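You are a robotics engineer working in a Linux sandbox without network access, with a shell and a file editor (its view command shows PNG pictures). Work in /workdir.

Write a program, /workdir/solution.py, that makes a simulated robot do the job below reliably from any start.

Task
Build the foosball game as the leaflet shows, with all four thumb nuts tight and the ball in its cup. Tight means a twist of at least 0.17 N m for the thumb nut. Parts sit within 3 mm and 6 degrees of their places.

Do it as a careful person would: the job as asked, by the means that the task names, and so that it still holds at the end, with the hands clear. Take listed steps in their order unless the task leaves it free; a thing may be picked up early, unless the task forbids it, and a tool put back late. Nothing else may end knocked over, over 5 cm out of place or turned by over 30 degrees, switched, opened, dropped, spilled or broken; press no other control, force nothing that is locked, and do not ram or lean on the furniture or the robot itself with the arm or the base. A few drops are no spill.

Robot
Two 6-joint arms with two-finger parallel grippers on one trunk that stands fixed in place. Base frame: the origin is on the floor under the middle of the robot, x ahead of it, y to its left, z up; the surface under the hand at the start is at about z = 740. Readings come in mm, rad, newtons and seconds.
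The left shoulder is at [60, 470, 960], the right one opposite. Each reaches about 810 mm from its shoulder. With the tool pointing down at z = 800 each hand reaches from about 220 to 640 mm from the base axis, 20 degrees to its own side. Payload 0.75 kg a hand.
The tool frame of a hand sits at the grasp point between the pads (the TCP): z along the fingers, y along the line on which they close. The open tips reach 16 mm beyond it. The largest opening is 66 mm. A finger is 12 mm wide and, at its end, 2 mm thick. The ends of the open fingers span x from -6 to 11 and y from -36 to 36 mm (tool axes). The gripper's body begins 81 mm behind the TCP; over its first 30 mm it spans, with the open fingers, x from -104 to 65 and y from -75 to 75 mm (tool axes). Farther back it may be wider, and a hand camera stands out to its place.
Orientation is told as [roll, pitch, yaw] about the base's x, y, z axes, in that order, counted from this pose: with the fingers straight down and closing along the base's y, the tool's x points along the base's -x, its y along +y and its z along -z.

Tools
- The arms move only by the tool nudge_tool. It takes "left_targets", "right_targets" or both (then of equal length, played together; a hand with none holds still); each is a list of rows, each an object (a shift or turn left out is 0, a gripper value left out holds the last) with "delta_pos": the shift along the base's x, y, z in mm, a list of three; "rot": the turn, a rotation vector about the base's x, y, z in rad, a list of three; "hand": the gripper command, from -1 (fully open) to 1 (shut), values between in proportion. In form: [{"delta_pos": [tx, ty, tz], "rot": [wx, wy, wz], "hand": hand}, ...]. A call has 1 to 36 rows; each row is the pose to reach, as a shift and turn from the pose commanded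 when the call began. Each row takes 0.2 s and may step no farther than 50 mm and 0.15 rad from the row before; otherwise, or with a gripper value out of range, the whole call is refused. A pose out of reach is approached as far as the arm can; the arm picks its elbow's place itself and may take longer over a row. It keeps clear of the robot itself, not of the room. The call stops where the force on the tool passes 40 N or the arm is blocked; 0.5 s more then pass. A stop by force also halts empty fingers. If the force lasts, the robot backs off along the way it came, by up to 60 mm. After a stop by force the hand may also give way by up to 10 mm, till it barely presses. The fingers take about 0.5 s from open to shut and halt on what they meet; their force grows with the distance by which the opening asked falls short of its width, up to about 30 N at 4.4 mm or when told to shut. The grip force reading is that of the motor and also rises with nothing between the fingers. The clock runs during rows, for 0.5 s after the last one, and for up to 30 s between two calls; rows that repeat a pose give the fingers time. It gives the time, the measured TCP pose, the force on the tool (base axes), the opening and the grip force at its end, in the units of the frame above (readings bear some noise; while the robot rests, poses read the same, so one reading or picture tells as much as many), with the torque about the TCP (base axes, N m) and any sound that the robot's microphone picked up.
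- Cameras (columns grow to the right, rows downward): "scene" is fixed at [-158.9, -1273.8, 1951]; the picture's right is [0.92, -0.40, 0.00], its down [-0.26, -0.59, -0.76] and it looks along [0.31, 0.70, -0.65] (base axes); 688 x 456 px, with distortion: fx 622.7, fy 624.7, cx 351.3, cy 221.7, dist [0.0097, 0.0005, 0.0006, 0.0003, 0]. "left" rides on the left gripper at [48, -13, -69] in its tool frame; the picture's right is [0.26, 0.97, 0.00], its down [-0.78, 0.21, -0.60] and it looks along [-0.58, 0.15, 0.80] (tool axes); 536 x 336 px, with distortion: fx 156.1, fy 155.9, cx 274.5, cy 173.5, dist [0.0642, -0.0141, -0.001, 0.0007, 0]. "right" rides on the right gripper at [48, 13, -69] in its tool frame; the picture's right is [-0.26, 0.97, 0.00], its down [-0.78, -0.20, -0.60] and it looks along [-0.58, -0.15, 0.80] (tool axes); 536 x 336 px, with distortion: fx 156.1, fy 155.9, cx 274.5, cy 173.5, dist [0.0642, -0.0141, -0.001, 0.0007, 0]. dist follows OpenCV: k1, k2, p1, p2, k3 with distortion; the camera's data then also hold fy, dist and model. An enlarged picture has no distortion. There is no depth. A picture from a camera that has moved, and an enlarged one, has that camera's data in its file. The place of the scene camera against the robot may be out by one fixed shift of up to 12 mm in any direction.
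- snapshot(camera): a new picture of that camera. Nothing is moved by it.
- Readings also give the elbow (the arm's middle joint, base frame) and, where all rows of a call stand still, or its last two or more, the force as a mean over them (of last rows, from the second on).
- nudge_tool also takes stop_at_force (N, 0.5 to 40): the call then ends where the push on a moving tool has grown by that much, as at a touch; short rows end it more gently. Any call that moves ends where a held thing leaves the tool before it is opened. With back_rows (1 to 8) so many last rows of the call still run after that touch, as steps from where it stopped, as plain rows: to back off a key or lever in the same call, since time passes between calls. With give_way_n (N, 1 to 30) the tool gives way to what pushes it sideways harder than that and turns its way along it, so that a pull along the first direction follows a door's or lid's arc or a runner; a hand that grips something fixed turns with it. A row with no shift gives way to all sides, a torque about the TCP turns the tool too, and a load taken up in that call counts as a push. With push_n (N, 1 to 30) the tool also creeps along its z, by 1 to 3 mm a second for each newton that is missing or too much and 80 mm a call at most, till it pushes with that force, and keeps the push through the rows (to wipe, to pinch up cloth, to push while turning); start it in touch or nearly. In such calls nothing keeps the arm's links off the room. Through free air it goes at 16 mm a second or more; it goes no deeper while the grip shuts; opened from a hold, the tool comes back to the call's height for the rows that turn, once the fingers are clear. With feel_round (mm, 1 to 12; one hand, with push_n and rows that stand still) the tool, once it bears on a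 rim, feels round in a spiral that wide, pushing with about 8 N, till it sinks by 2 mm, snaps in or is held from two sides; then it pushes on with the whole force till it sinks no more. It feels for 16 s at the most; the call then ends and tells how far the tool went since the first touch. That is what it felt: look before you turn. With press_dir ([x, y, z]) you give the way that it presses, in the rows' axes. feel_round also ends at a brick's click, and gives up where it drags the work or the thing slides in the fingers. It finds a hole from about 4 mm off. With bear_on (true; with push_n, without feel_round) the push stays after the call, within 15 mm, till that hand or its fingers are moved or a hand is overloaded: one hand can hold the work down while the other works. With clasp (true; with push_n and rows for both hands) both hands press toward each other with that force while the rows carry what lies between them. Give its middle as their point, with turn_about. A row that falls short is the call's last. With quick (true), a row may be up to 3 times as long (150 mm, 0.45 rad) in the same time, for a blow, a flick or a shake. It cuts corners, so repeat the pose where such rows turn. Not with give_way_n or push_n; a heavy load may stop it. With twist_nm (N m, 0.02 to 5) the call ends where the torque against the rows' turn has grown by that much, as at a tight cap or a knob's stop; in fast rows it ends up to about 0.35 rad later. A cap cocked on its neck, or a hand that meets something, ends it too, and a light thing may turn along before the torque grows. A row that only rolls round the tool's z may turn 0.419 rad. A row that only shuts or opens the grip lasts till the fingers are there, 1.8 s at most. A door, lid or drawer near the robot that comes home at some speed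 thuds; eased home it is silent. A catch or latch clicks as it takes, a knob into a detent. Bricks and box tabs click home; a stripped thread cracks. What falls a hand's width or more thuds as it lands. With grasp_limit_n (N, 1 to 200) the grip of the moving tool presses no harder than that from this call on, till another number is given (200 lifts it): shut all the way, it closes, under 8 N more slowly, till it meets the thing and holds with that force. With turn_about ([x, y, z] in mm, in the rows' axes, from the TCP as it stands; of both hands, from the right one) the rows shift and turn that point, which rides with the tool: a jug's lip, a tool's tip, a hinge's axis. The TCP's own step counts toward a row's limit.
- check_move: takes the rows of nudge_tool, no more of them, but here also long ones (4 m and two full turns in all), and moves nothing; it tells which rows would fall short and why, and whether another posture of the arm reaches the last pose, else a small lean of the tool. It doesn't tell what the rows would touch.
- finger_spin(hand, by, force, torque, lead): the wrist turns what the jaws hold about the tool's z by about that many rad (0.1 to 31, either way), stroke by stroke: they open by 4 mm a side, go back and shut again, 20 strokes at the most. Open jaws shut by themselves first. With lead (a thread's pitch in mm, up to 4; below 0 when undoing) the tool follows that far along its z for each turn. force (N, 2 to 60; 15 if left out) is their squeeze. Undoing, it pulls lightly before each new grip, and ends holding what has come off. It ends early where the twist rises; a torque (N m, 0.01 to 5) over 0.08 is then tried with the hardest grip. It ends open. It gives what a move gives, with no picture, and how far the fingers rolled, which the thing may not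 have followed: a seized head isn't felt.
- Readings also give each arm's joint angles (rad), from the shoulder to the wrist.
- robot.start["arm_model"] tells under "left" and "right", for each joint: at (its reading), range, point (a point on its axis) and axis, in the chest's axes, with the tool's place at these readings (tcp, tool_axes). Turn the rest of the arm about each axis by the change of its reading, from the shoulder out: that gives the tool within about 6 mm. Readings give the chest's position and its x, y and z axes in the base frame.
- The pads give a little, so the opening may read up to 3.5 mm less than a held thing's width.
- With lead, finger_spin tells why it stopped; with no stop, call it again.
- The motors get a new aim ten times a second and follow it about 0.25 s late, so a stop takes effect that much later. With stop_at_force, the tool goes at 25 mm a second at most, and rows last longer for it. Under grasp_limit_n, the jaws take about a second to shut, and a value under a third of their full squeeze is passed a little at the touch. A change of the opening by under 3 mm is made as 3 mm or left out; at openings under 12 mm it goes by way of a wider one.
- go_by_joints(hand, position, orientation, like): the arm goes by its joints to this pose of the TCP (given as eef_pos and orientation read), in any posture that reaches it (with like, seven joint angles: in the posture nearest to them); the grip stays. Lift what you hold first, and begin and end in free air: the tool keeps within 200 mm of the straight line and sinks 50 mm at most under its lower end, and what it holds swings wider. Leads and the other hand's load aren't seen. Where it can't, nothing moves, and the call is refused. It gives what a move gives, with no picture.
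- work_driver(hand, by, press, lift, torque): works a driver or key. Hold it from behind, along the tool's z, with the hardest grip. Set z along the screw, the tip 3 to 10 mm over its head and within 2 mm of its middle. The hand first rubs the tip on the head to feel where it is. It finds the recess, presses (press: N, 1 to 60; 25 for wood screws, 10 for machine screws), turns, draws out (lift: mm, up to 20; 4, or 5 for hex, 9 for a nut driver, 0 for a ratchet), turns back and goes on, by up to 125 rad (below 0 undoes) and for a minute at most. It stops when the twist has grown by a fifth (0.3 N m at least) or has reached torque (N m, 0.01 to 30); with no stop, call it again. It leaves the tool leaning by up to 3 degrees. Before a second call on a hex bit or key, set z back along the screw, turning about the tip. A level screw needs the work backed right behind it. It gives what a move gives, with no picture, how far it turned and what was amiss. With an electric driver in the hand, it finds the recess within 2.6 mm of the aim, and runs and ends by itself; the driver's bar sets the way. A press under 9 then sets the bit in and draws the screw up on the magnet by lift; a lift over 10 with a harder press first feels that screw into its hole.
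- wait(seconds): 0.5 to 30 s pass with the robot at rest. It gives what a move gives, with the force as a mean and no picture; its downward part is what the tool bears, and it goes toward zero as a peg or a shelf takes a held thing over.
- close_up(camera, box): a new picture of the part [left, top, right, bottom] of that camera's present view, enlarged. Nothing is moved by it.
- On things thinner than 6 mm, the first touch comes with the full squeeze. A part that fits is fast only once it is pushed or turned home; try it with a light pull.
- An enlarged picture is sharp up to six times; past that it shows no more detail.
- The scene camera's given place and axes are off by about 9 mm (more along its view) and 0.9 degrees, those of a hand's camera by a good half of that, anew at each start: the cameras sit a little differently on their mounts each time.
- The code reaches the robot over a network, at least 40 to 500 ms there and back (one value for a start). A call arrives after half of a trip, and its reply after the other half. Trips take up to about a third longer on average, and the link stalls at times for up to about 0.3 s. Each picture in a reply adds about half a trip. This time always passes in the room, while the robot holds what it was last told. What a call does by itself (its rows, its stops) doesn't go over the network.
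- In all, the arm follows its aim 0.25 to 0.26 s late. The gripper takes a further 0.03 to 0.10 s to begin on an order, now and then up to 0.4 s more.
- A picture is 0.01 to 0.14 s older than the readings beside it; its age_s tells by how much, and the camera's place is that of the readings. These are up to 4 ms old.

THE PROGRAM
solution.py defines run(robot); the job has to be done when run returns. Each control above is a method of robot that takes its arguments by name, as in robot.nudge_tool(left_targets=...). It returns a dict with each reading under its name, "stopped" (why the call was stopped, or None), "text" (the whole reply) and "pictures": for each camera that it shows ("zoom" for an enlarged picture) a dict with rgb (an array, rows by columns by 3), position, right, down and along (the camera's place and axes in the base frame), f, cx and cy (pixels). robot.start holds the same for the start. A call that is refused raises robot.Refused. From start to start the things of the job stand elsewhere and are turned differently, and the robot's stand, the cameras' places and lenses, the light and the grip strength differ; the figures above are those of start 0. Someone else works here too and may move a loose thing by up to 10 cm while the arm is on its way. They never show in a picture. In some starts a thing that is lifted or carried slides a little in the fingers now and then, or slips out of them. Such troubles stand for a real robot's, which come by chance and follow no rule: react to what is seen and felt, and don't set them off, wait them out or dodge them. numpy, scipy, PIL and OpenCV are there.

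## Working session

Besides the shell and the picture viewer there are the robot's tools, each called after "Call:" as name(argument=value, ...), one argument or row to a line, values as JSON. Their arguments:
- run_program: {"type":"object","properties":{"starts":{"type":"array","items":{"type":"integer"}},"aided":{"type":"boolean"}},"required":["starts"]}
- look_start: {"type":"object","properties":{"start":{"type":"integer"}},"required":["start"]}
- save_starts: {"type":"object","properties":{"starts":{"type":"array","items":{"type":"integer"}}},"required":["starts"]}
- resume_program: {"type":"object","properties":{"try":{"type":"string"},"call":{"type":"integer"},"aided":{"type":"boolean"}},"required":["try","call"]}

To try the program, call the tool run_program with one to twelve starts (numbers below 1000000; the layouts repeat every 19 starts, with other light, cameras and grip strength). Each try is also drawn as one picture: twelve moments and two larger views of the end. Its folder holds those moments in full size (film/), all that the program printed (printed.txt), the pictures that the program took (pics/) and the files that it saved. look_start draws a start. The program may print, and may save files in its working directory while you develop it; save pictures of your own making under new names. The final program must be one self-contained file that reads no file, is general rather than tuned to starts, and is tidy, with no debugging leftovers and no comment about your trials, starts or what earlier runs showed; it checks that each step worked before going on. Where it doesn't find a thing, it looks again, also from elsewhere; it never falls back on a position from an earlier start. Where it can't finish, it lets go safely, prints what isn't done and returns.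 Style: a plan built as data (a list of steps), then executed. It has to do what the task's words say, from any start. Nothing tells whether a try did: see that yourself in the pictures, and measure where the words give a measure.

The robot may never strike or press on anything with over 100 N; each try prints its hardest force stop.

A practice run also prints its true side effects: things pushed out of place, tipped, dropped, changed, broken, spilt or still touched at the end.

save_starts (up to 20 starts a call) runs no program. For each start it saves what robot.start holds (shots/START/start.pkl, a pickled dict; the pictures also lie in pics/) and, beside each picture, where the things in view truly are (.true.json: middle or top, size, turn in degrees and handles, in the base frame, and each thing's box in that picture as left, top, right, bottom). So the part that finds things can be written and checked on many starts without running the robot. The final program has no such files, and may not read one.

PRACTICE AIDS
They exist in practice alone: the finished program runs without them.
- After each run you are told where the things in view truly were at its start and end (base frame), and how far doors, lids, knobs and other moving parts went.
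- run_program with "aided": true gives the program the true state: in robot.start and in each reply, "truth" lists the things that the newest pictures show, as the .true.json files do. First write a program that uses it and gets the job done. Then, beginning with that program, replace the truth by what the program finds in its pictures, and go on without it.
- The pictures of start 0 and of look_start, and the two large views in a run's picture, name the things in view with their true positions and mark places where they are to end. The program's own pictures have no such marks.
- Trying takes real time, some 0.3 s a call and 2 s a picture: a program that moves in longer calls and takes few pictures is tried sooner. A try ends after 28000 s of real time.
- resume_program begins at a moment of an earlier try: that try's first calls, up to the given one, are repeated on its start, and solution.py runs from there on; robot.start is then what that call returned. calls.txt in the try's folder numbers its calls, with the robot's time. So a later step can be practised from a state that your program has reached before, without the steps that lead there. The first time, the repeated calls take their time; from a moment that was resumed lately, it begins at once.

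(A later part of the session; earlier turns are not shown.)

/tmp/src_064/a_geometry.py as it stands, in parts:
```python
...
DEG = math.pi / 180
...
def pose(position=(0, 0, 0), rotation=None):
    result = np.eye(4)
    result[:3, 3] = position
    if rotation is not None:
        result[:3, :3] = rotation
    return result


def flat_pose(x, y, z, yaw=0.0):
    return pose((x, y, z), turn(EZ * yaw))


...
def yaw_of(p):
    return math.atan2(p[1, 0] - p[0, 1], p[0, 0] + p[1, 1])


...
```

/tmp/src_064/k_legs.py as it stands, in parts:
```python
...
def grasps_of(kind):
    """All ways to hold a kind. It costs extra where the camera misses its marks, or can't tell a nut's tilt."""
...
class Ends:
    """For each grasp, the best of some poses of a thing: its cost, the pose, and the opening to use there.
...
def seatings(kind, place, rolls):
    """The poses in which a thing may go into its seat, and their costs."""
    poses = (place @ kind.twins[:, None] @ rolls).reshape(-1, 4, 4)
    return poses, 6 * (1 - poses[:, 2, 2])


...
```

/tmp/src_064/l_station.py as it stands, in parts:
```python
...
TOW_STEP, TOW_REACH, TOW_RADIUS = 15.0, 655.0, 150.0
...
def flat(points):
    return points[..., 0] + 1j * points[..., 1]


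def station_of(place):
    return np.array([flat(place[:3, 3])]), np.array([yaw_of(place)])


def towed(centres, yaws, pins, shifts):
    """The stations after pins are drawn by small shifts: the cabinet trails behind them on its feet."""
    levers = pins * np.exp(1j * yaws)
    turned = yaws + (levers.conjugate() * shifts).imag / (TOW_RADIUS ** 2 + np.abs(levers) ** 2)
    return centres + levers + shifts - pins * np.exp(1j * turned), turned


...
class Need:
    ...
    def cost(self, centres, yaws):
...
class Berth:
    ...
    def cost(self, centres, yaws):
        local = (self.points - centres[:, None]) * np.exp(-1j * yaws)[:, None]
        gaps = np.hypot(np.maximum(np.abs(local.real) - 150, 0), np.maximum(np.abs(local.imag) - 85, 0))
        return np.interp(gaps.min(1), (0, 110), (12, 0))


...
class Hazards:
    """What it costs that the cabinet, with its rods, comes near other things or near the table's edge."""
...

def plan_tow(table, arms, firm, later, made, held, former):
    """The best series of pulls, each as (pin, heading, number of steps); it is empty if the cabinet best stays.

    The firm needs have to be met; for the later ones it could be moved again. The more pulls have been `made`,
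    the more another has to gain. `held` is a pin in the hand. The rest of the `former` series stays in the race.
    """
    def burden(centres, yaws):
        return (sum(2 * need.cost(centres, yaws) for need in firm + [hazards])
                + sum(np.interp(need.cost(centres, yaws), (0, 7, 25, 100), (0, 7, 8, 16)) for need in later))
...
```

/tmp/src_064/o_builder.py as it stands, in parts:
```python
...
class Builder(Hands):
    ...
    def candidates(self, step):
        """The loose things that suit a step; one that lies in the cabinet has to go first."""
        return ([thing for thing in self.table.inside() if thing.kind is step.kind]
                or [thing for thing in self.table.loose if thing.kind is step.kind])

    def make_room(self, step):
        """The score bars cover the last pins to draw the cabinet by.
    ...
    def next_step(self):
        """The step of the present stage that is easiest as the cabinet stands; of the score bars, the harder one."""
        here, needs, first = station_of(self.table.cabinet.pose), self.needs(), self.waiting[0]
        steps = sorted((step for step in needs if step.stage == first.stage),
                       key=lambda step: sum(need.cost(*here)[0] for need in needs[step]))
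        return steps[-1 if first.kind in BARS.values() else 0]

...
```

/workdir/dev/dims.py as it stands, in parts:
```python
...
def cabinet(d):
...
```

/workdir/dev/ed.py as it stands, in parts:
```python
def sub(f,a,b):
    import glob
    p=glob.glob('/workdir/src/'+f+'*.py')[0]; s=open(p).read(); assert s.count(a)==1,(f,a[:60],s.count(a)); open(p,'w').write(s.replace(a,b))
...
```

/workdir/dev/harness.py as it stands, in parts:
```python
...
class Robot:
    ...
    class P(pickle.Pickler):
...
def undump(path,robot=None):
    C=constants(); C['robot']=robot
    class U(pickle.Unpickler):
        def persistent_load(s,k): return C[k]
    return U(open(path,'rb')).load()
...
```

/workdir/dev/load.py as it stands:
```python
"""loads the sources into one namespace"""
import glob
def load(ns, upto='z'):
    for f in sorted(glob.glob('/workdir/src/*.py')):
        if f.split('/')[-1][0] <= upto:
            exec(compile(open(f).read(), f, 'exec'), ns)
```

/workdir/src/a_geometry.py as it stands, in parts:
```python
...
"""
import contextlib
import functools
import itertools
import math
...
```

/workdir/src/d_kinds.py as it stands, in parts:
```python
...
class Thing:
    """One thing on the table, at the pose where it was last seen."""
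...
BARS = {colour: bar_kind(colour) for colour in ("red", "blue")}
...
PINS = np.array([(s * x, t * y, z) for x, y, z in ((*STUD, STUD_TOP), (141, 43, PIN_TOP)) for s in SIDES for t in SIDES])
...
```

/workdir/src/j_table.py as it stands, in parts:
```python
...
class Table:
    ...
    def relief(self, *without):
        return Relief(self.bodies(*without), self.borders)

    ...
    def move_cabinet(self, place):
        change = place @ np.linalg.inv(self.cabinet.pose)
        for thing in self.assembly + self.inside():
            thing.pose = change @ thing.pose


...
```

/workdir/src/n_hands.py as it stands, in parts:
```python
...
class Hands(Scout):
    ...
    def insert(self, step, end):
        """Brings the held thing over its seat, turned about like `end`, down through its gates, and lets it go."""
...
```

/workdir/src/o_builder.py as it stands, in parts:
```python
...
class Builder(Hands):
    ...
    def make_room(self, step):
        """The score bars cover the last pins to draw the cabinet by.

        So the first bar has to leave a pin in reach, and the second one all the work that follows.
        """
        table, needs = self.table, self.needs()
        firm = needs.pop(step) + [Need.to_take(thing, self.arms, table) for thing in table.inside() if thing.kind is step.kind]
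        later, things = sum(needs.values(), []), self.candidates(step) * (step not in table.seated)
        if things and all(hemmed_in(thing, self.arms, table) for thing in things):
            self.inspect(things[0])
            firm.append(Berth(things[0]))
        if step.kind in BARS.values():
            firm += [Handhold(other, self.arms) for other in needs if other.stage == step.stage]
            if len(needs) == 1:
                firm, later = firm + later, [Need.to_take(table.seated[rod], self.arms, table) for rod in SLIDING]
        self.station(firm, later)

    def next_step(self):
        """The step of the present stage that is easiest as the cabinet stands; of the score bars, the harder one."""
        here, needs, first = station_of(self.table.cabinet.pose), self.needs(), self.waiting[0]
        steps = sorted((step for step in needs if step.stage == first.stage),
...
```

View /tmp/m180.png

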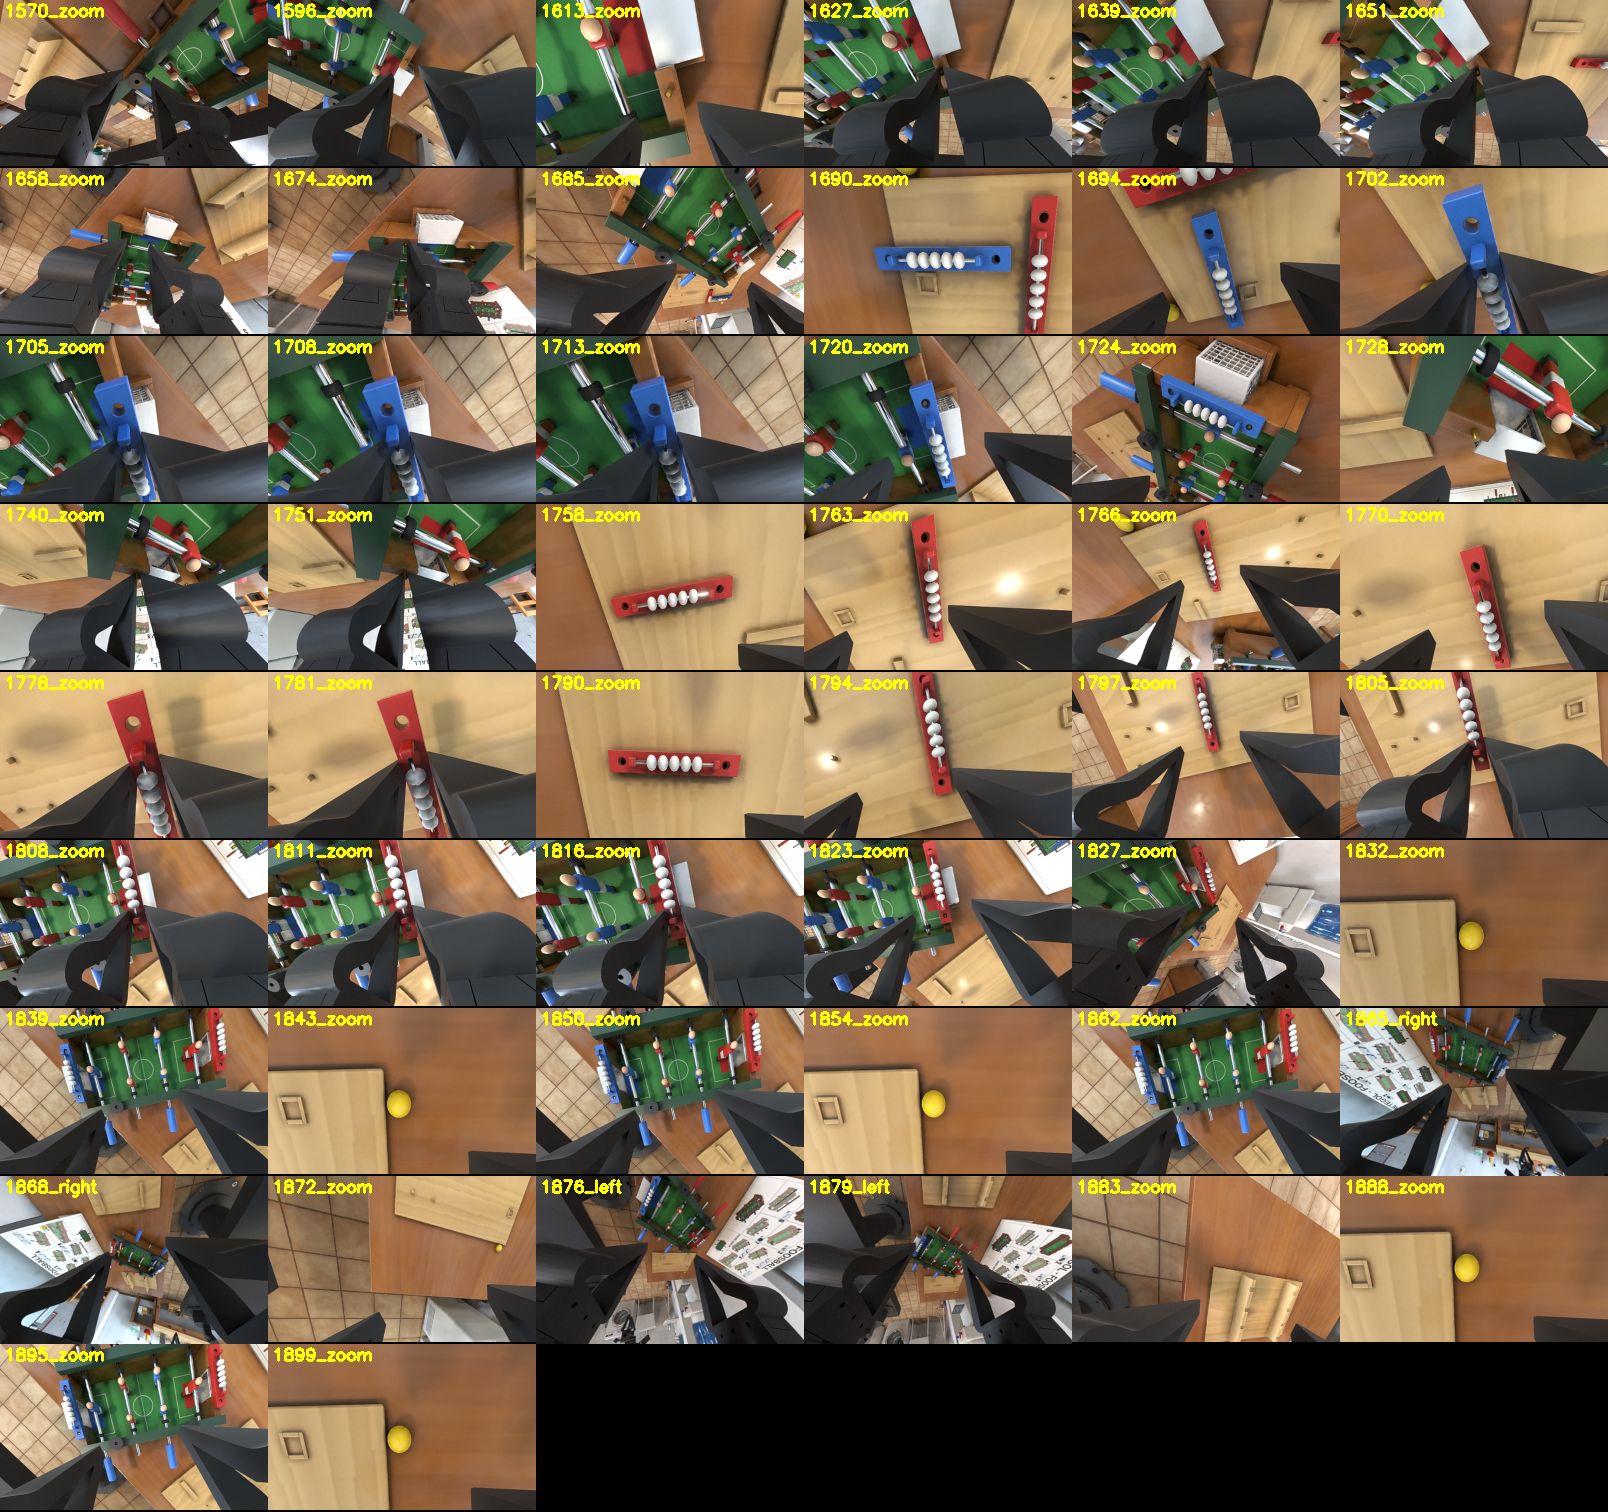

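```bash
cd /workdir && nproc && cat > /tmp/tbars.py <<'E'
import os; os.environ['OMP_NUM_THREADS']=os.environ['OPENBLAS_NUM_THREADS']='1'
import sys,time,glob,itertools; sys.path.insert(0,'/workdir/dev')
import harness as H, numpy as np
from multiprocessing import Pool
F=H.F; F.record=lambda *a,**k:None
def sim_station(b):
    def station(firm,later):
        t=b.table; series=[]; held=None
        for made in range(45):
            series=F.plan_tow(t,b.arms,firm,later,made,held,series)
            if not series: break
            pin,h,n=series.pop(0); series=[[pin,h,n-2]]*(n>2)+series; held=pin
            c,y=F.station_of(t.cabinet.pose)
            for _ in range(min(n,2)): c,y=F.towed(c,y,F.flat(F.PINS[pin]),15*np.exp(1j*h*F.DEG))
            t.move_cabinet(F.flat_pose(c[0].real,c[0].imag,740,y[0])); b.pulls+=1
    b.station=station; b.inspect=lambda t:None; b.pulls=0
def drop(b,step):
    th=b.candidates(step)[0]; g=F.grasps_of(step.kind)
    return min(F.Ends(a,g,*F.seatings(step.kind,b.table.cabinet.pose@step.release,step.kind.rolls),b.table.relief(th),margin=10).cost.min() for a in b.arms)
def play(case):
    ck,where=case; b=H.undump(ck); t0=time.time()
    if where: b.table.move_cabinet(F.flat_pose(where[0],where[1],740,where[2]*F.DEG))
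    sim_station(b); out=[]
    while b.waiting:
        step=b.next_step(); b.tries[step]+=1; b.make_room(step)
        p=b.table.cabinet.pose
        out.append('%s (%.0f,%.0f,%.0f) p%d d%.1f'%(step.title[:4],p[0,3],p[1,3],np.degrees(F.yaw_of(p)),b.pulls,drop(b,step)))
        th=b.candidates(step)[0]; b.table.loose.remove(th); th.pose=p@step.seat; b.table.seated[step]=th; b.done.append(step)
    return '%s %s: %s %.0fs'%(ck[5:],where,' | '.join(out),time.time()-t0)
def first_bar(run):
    for ck in sorted(glob.glob(run+'/ck*.pkl'),key=lambda p:-int(p.split('ck')[-1][:-4])):
        try: b=H.undump(ck)
        except Exception: return
        if len(b.done)==12 and len(b.table.loose)==3: return ck
        if len(b.done)<12: return
if __name__=='__main__':
    if sys.argv[1]=='syn':
        ck=first_bar('runs/063_start142'); print(ck)
        cases=[(ck,w) for w in itertools.product((470,500),(-20,25),(90,105,120))]
    else:
        cases=[(ck,None) for r in sorted(glob.glob('runs/06[34]_*')) for ck in [first_bar(r)] if ck]
    with Pool(os.cpu_count()) as P:
        for l in P.imap(play,cases): print(l,flush=True)
E
timeout 280 python3 /tmp/tbars.py syn
```

```text
2
runs/063_start142/ck1447.pkl
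063_start142/ck1447.pkl (470, -20, 90): blue (502,-41,130) p8 d0.0 | red  (500,35,143) p12 d1.5 | ball (500,35,143) p12 dinf 15s
063_start142/ck1447.pkl (470, -20, 105): blue (515,-32,138) p7 d0.0 | red  (502,19,144) p9 d1.2 | ball (502,19,144) p9 dinf 13s
063_start142/ck1447.pkl (470, -20, 120): blue (512,-48,143) p6 d0.0 | red  (503,-4,151) p9 d1.7 | ball (503,-4,151) p9 dinf 10s
063_start142/ck1447.pkl (470, 25, 90): blue (524,-36,138) p10 d0.0 | red  (500,24,144) p13 d1.1 | ball (500,24,144) p13 dinf 13s
063_start142/ck1447.pkl (470, 25, 105): blue (513,-46,145) p8 d0.0 | red  (502,-10,150) p10 d1.5 | ball (502,-10,150) p10 dinf 11s
063_start142/ck1447.pkl (470, 25, 120): blue (505,-42,130) p4 d0.0 | red  (500,33,144) p9 d1.6 | ball (500,33,144) p9 dinf 9s
063_start142/ck1447.pkl (500, -20, 90): blue (521,-40,141) p10 d0.0 | red  (500,14,147) p13 d1.6 | ball (500,14,147) p13 dinf 13s
063_start142/ck1447.pkl (500, -20, 105): blue (503,-42,131) p6 d0.0 | red  (499,27,143) p10 d1.1 | ball (499,27,143) p10 dinf 10s
063_start142/ck1447.pkl (500, -20, 120): blue (514,-48,143) p5 d0.0 | red  (500,-0,151) p7 d1.7 | ball (500,-0,151) p7 dinf 8s
063_start142/ck1447.pkl (500, 25, 90): blue (518,-47,140) p10 d0.0 | red  (502,5,147) p13 d1.4 | ball (502,5,147) p13 dinf 13s
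063_start142/ck1447.pkl (500, 25, 105): blue (503,-42,131) p6 d0.0 | red  (505,23,144) p9 d1.5 | ball (505,23,144) p9 dinf 10s
063_start142/ck1447.pkl (500, 25, 120): blue (522,-49,142) p6 d0.0 | red  (502,5,149) p9 d1.7 | ball (502,5,149) p9 dinf 9s
```

```bash
cd /workdir && cp -r src /tmp/src_067 && python3 - <<'E'
exec(open('dev/ed.py').read())
sub('l','''def plan_tow(table, arms, firm, later, made, held, former):''','''def plan_tow(table, arms, firm, later, made=0, held=None, former=()):''')
open('src/l_station.py','a').write('''

def dead_end(table, arms, step, needs):
    """Whether, once a step's thing covers some pins, the others can't bring the cabinet to where these needs are met."""
    ahead, station = copy.copy(table), station_of(table.cabinet.pose)
    ahead.seated = {**table.seated, step: Thing(step.kind, table.cabinet.pose @ step.seat)}
    for pin, heading, steps in plan_tow(ahead, arms, needs, []):
        for _ in range(steps):
            station = towed(*station, flat(PINS[pin]), TOW_STEP * np.exp(1j * heading * DEG))
    return max(need.cost(*station)[0] for need in needs) > 15
''')
sub('a','import contextlib\n','import contextlib\nimport copy\n')
sub('o','''        So the first bar has to leave a pin in reach, and the second one all the work that follows.''','''        So the first bar has to leave pins that will do for the rest, and the second one all the work that follows.''')
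sub('o','''        self.station(firm, later)

''','''        self.station(firm, later)
        if step.kind in BARS.values() and len(needs) > 1 and dead_end(table, self.arms, step, later):
            self.station(firm + later, [])

''')
E
timeout 400 python3 /tmp/tbars.py syn
```

```text
runs/063_start142/ck1447.pkl
063_start142/ck1447.pkl (470, -20, 90): blue (490,-107,172) p17 d0.0 | red  (490,-107,172) p17 d2.3 | ball (490,-107,172) p17 d3.1 20s
063_start142/ck1447.pkl (470, -20, 105): blue (489,-111,172) p15 d0.0 | red  (489,-111,172) p15 d2.2 | ball (489,-111,172) p15 d5.0 19s
063_start142/ck1447.pkl (470, -20, 120): blue (489,-110,172) p12 d0.0 | red  (489,-110,172) p12 d2.3 | ball (489,-110,172) p12 d3.1 13s
063_start142/ck1447.pkl (470, 25, 90): blue (487,-113,172) p17 d0.0 | red  (487,-113,172) p17 d2.0 | ball (487,-113,172) p17 d3.2 18s
063_start142/ck1447.pkl (470, 25, 105): blue (489,-104,171) p14 d0.0 | red  (489,-104,171) p14 d2.2 | ball (489,-104,171) p14 d3.2 14s
063_start142/ck1447.pkl (470, 25, 120): blue (489,-114,173) p13 d0.0 | red  (489,-114,173) p13 d2.3 | ball (489,-114,173) p13 d3.9 14s
063_start142/ck1447.pkl (500, -20, 90): blue (488,-113,173) p17 d0.0 | red  (488,-113,173) p17 d2.3 | ball (488,-113,173) p17 d3.1 16s
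063_start142/ck1447.pkl (500, -20, 105): blue (488,-105,171) p14 d0.0 | red  (488,-105,171) p14 d2.0 | ball (488,-105,171) p14 d3.9 15s
063_start142/ck1447.pkl (500, -20, 120): blue (488,-113,173) p11 d0.0 | red  (488,-113,173) p11 d2.3 | ball (488,-113,173) p11 d3.0 13s
063_start142/ck1447.pkl (500, 25, 90): blue (488,-110,172) p19 d0.0 | red  (488,-110,172) p19 d2.2 | ball (488,-110,172) p19 d4.9 19s
063_start142/ck1447.pkl (500, 25, 105): blue (488,-113,173) p15 d0.0 | red  (488,-113,173) p15 d2.4 | ball (488,-113,173) p15 d3.0 16s
063_start142/ck1447.pkl (500, 25, 120): blue (488,-110,172) p13 d0.0 | red  (488,-110,172) p13 d2.2 | ball (488,-110,172) p13 d4.9 14s
```

```bash
cd /workdir && python3 - <<'E'
s=open('/tmp/tbars.py').read()
s=s.replace("    sim_station(b); out=[]\n","""    sim_station(b); out=[]
    def de(*a):
        r=DE(*a); out.append('DEAD' if r else ''); return r
    F.dead_end=de
""").replace("def play(case):","DE=F.dead_end\ndef play(case):")
s=s.replace("    with Pool(","""    if sys.argv[1]=='rnd':
        rng=np.random.default_rng(1); more=[]
        for ck,_ in cases:
            b=H.undump(ck); hz=F.Hazards(b.table); p=b.table.cabinet.pose
            for _ in range(300):
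                w=(round(p[0,3]+rng.uniform(-30,40)),round(p[1,3]+rng.uniform(-50,50)),round(rng.uniform(-180,180)))
                if hz.cost(np.array([w[0]+1j*w[1]]),np.array([w[2]*F.DEG]))[0]<0.7: more.append((ck,w)); break
        cases=more
    with Pool(""")
open('/tmp/tbars.py','w').write(s)
E
timeout 200 python3 /tmp/tbars.py real | cut -c1-190; timeout 240 python3 /tmp/tbars.py rnd | cut -c1-200
```

```text
063_start105/ck1185.pkl None:  | red  (447,-80,-62) p5 d0.0 | blue (447,-80,-62) p5 d0.0 | ball (447,-80,-62) p5 d1.0 9s
063_start106/ck1215.pkl None:  | red  (383,29,167) p0 d0.9 | blue (383,29,167) p0 d0.0 | ball (383,29,167) p0 d1.0 7s
063_start118/ck1319.pkl None:  | red  (422,-59,151) p0 d0.1 | blue (394,-129,-176) p8 d0.0 | ball (394,-129,-176) p8 d1.3 7s
063_start123/ck1612.pkl None:  | red  (438,46,-86) p0 d0.0 | blue (438,46,-86) p0 d0.0 | ball (438,46,-86) p0 d1.0 3s
063_start142/ck1447.pkl None:  | red  (494,-34,-58) p8 d0.0 | blue (494,-34,-58) p8 d0.1 | ball (494,-34,-58) p8 d1.3 9s
063_start88/ck1420.pkl None:  | blue (426,164,89) p0 d0.0 | red  (426,164,89) p0 d0.0 | ball (426,164,89) p0 d2.6 3s
063_start89/ck1320.pkl None:  | red  (390,-124,-177) p0 d0.1 | blue (390,-124,-177) p0 d0.0 | ball (390,-124,-177) p0 d1.0 4s
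063_start91/ck1911.pkl None:  | blue (351,59,87) p0 d0.0 | red  (361,104,95) p2 d0.0 | ball (361,104,95) p2 d1.0 4s
063_start92/ck1286.pkl None:  | red  (428,174,-89) p0 d0.0 | blue (428,174,-89) p0 d0.0 | ball (428,174,-89) p0 d1.3 3s
063_start93/ck1888.pkl None:  | blue (501,33,19) p4 d2.4 | red  (498,38,5) p10 d0.0 | ball (498,38,5) p10 d1.3 8s
063_start94/ck1191.pkl None:  | red  (456,-12,-60) p5 d0.0 | blue (456,-12,-60) p5 d0.0 | ball (456,-12,-60) p5 d0.7 6s
064_start107/ck1449.pkl None:  | blue (432,199,88) p0 d0.0 | red  (432,199,88) p0 d0.0 | ball (432,199,88) p0 d1.5 3s
064_start108/ck1240.pkl None:  | red  (394,-142,177) p0 d0.0 | blue (394,-142,177) p0 d0.0 | ball (394,-142,177) p0 d1.3 4s
064_start109/ck1223.pkl None:  | red  (413,20,-45) p9 d0.0 | blue (413,20,-45) p9 d0.1 | ball (413,20,-45) p9 d1.3 8s
064_start110/ck1284.pkl None:  | blue (388,10,3) p0 d0.9 | red  (388,10,3) p0 d0.1 | ball (388,10,3) p0 d1.0 3s
064_start111/ck1549.pkl None:  | red  (422,167,-90) p0 d0.0 | blue (422,167,-90) p0 d0.0 | ball (422,167,-90) p0 d0.4 3s
064_start112/ck2132.pkl None:  | blue (498,38,20) p9 d1.9 | red  (505,44,4) p15 d0.0 | ball (505,44,4) p15 d1.6 13s
064_start113/ck1293.pkl None:  | red  (452,-17,-61) p0 d0.0 | blue (452,-17,-61) p0 d0.0 | ball (452,-17,-61) p0 d0.7 3s
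064_start114/ck1345.pkl None:  | blue (387,-126,-178) p1 d1.5 | red  (387,-126,-178) p1 d0.1 | ball (387,-126,-178) p1 d1.0 4s
064_start115/ck1276.pkl None:  | red  (426,20,-45) p9 d0.0 | blue (426,20,-45) p9 d0.1 | ball (426,20,-45) p9 d1.3 8s
064_start116/ck1526.pkl None:  | red  (381,11,-31) p15 d0.0 | blue (381,11,-31) p15 d0.1 | ball (381,11,-31) p15 d1.3 12s
064_start117/ck1228.pkl None:  | red  (356,-13,-94) p0 d0.0 | blue (356,-13,-94) p0 d0.0 | ball (356,-13,-94) p0 d1.0 4s
064_start129/ck1366.pkl None:  | blue (386,79,114) p0 d0.0 | red  (386,79,114) p0 d0.0 | ball (386,79,114) p0 d1.0 4s
063_start105/ck1185.pkl (389, -27, 91):  | blue (392,-95,93) p3 d0.0 | red  (392,-95,93) p3 d0.0 | ball (392,-95,93) p3 d3.3 9s
063_start106/ck1215.pkl (413, 66, -10):  | blue (371,53,-25) p3 d0.4 | red  (371,53,-25) p3 d0.0 | ball (371,53,-25) p3 d1.3 8s
063_start118/ck1319.pkl (443, -25, -79):  | red  (400,-38,-62) p3 d0.0 | blue (400,-38,-62) p3 d0.0 | ball (400,-38,-62) p3 d1.0 5s
063_start123/ck1612.pkl (477, 20, -88):  | red  (477,20,-88) p0 d0.0 | blue (477,20,-88) p0 d0.0 | ball (477,20,-88) p0 d0.7 3s
063_start142/ck1447.pkl (458, 19, 84): DEAD | blue (489,-104,171) p17 d0.0 | red  (489,-104,171) p17 d2.3 | ball (489,-104,171) p17 d4.9 18s
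063_start88/ck1420.pkl (438, 140, -85):  | red  (438,140,-85) p0 d0.0 | blue (438,140,-85) p0 d0.4 | ball (438,140,-85) p0 d1.3 3s
063_start89/ck1320.pkl (405, -113, -168):  | red  (394,-149,-178) p2 d0.0 | blue (394,-149,-178) p2 d0.0 | ball (394,-149,-178) p2 d1.3 4s
063_start91/ck1911.pkl (388, 84, -58):  | blue (388,84,-58) p0 d0.1 | red  (409,58,-48) p5 d0.0 | ball (409,58,-48) p5 d0.7 6s
063_start92/ck1286.pkl (467, 164, -72):  | red  (467,164,-72) p0 d0.0 | blue (489,121,-65) p2 d0.9 | ball (489,121,-65) p2 d1.0 4s
063_start93/ck1888.pkl (498, 13, 171):  | red  (503,60,147) p6 d2.5 | blue (502,14,172) p13 d0.0 | ball (502,14,172) p13 d1.0 12s
063_start94/ck1191.pkl (409, -27, -85):  | red  (460,-32,-46) p7 d0.0 | blue (460,-32,-46) p7 d0.1 | ball (460,-32,-46) p7 d1.0 7s
064_start107/ck1449.pkl (457, 199, -99):  | blue (457,199,-99) p0 d0.0 | red  (457,199,-99) p0 d0.0 | ball (457,199,-99) p0 d1.0 3s
064_start108/ck1240.pkl (425, -100, 157):  | red  (425,-100,157) p0 d0.0 | blue (400,-154,180) p4 d0.0 | ball (400,-154,180) p4 d1.0 5s
064_start109/ck1223.pkl (354, 59, -96):  | red  (424,22,-53) p10 d0.0 | blue (424,22,-53) p10 d0.0 | ball (424,22,-53) p10 d1.0 8s
064_start110/ck1284.pkl (402, 42, 156):  | blue (402,42,156) p0 d0.0 | red  (402,42,156) p0 d0.7 | ball (402,42,156) p0 d1.0 4s
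064_start111/ck1549.pkl (457, 162, 83):  | blue (457,162,83) p0 d0.0 | red  (426,180,89) p6 d0.0 | ball (426,180,89) p6 d0.8 5s
064_start112/ck2132.pkl (552, 61, -150):  | red  (510,68,-138) p3 d0.4 | blue (510,68,-138) p3 d0.0 | ball (510,68,-138) p3 d1.3 5s
064_start113/ck1293.pkl (446, -35, 106):  | blue (446,-35,106) p0 d0.0 | red  (380,-63,88) p6 d0.0 | ball (380,-63,88) p6 d4.0 7s
064_start114/ck1345.pkl (365, -79, 170):  | blue (389,-114,179) p2 d1.5 | red  (389,-114,179) p2 d0.1 | ball (389,-114,179) p2 d1.0 4s
064_start115/ck1276.pkl (369, 37, -82):  | red  (422,13,-42) p7 d0.0 | blue (422,13,-42) p7 d0.1 | ball (422,13,-42) p7 d1.3 7s
064_start116/ck1526.pkl (377, 83, -164):  | red  (382,-32,166) p10 d0.1 | blue (382,-32,166) p10 d0.0 | ball (382,-32,166) p10 d1.3 11s
064_start117/ck1228.pkl (383, -39, 108):  | red  (383,-39,108) p0 d0.0 | blue (349,-50,94) p10 d0.0 | ball (349,-50,94) p10 d10.8 9s
064_start129/ck1366.pkl (401, 109, -36):  | blue (401,109,-36) p0 d0.9 | red  (409,48,-16) p4 d0.0 | ball (409,48,-16) p4 d1.0 5s
```

```bash
cd /workdir && python3 dev/build.py && python3 -c "import solution" && cp solution.py /tmp/sol_069.py && diff /tmp/sol_067.py solution.py; grep -nE "open\(|pickle|record|/workdir|truth" solution.py
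```

```text
3177 lines, longest 146
8a9
> import copy
2138c2139
< def plan_tow(table, arms, firm, later, made, held, former):
---
> def plan_tow(table, arms, firm, later, made=0, held=None, former=()):
2181a2183,2192
> def dead_end(table, arms, step, needs):
>     """Whether, once a step's thing covers some pins, the others can't bring the cabinet to where these needs are met."""
>     ahead, station = copy.copy(table), station_of(table.cabinet.pose)
>     ahead.seated = {**table.seated, step: Thing(step.kind, table.cabinet.pose @ step.seat)}
>     for pin, heading, steps in plan_tow(ahead, arms, needs, []):
>         for _ in range(steps):
>             station = towed(*station, flat(PINS[pin]), TOW_STEP * np.exp(1j * heading * DEG))
>     return max(need.cost(*station)[0] for need in needs) > 15
> 
> 
2997c3008
<         So the first bar has to leave a pin in reach, and the second one all the work that follows.
---
>         So the first bar has to leave pins that will do for the rest, and the second one all the work that follows.
3009a3021,3022
>         if step.kind in BARS.values() and len(needs) > 1 and dead_end(table, self.arms, step, later):
>             self.station(firm + later, [])
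```

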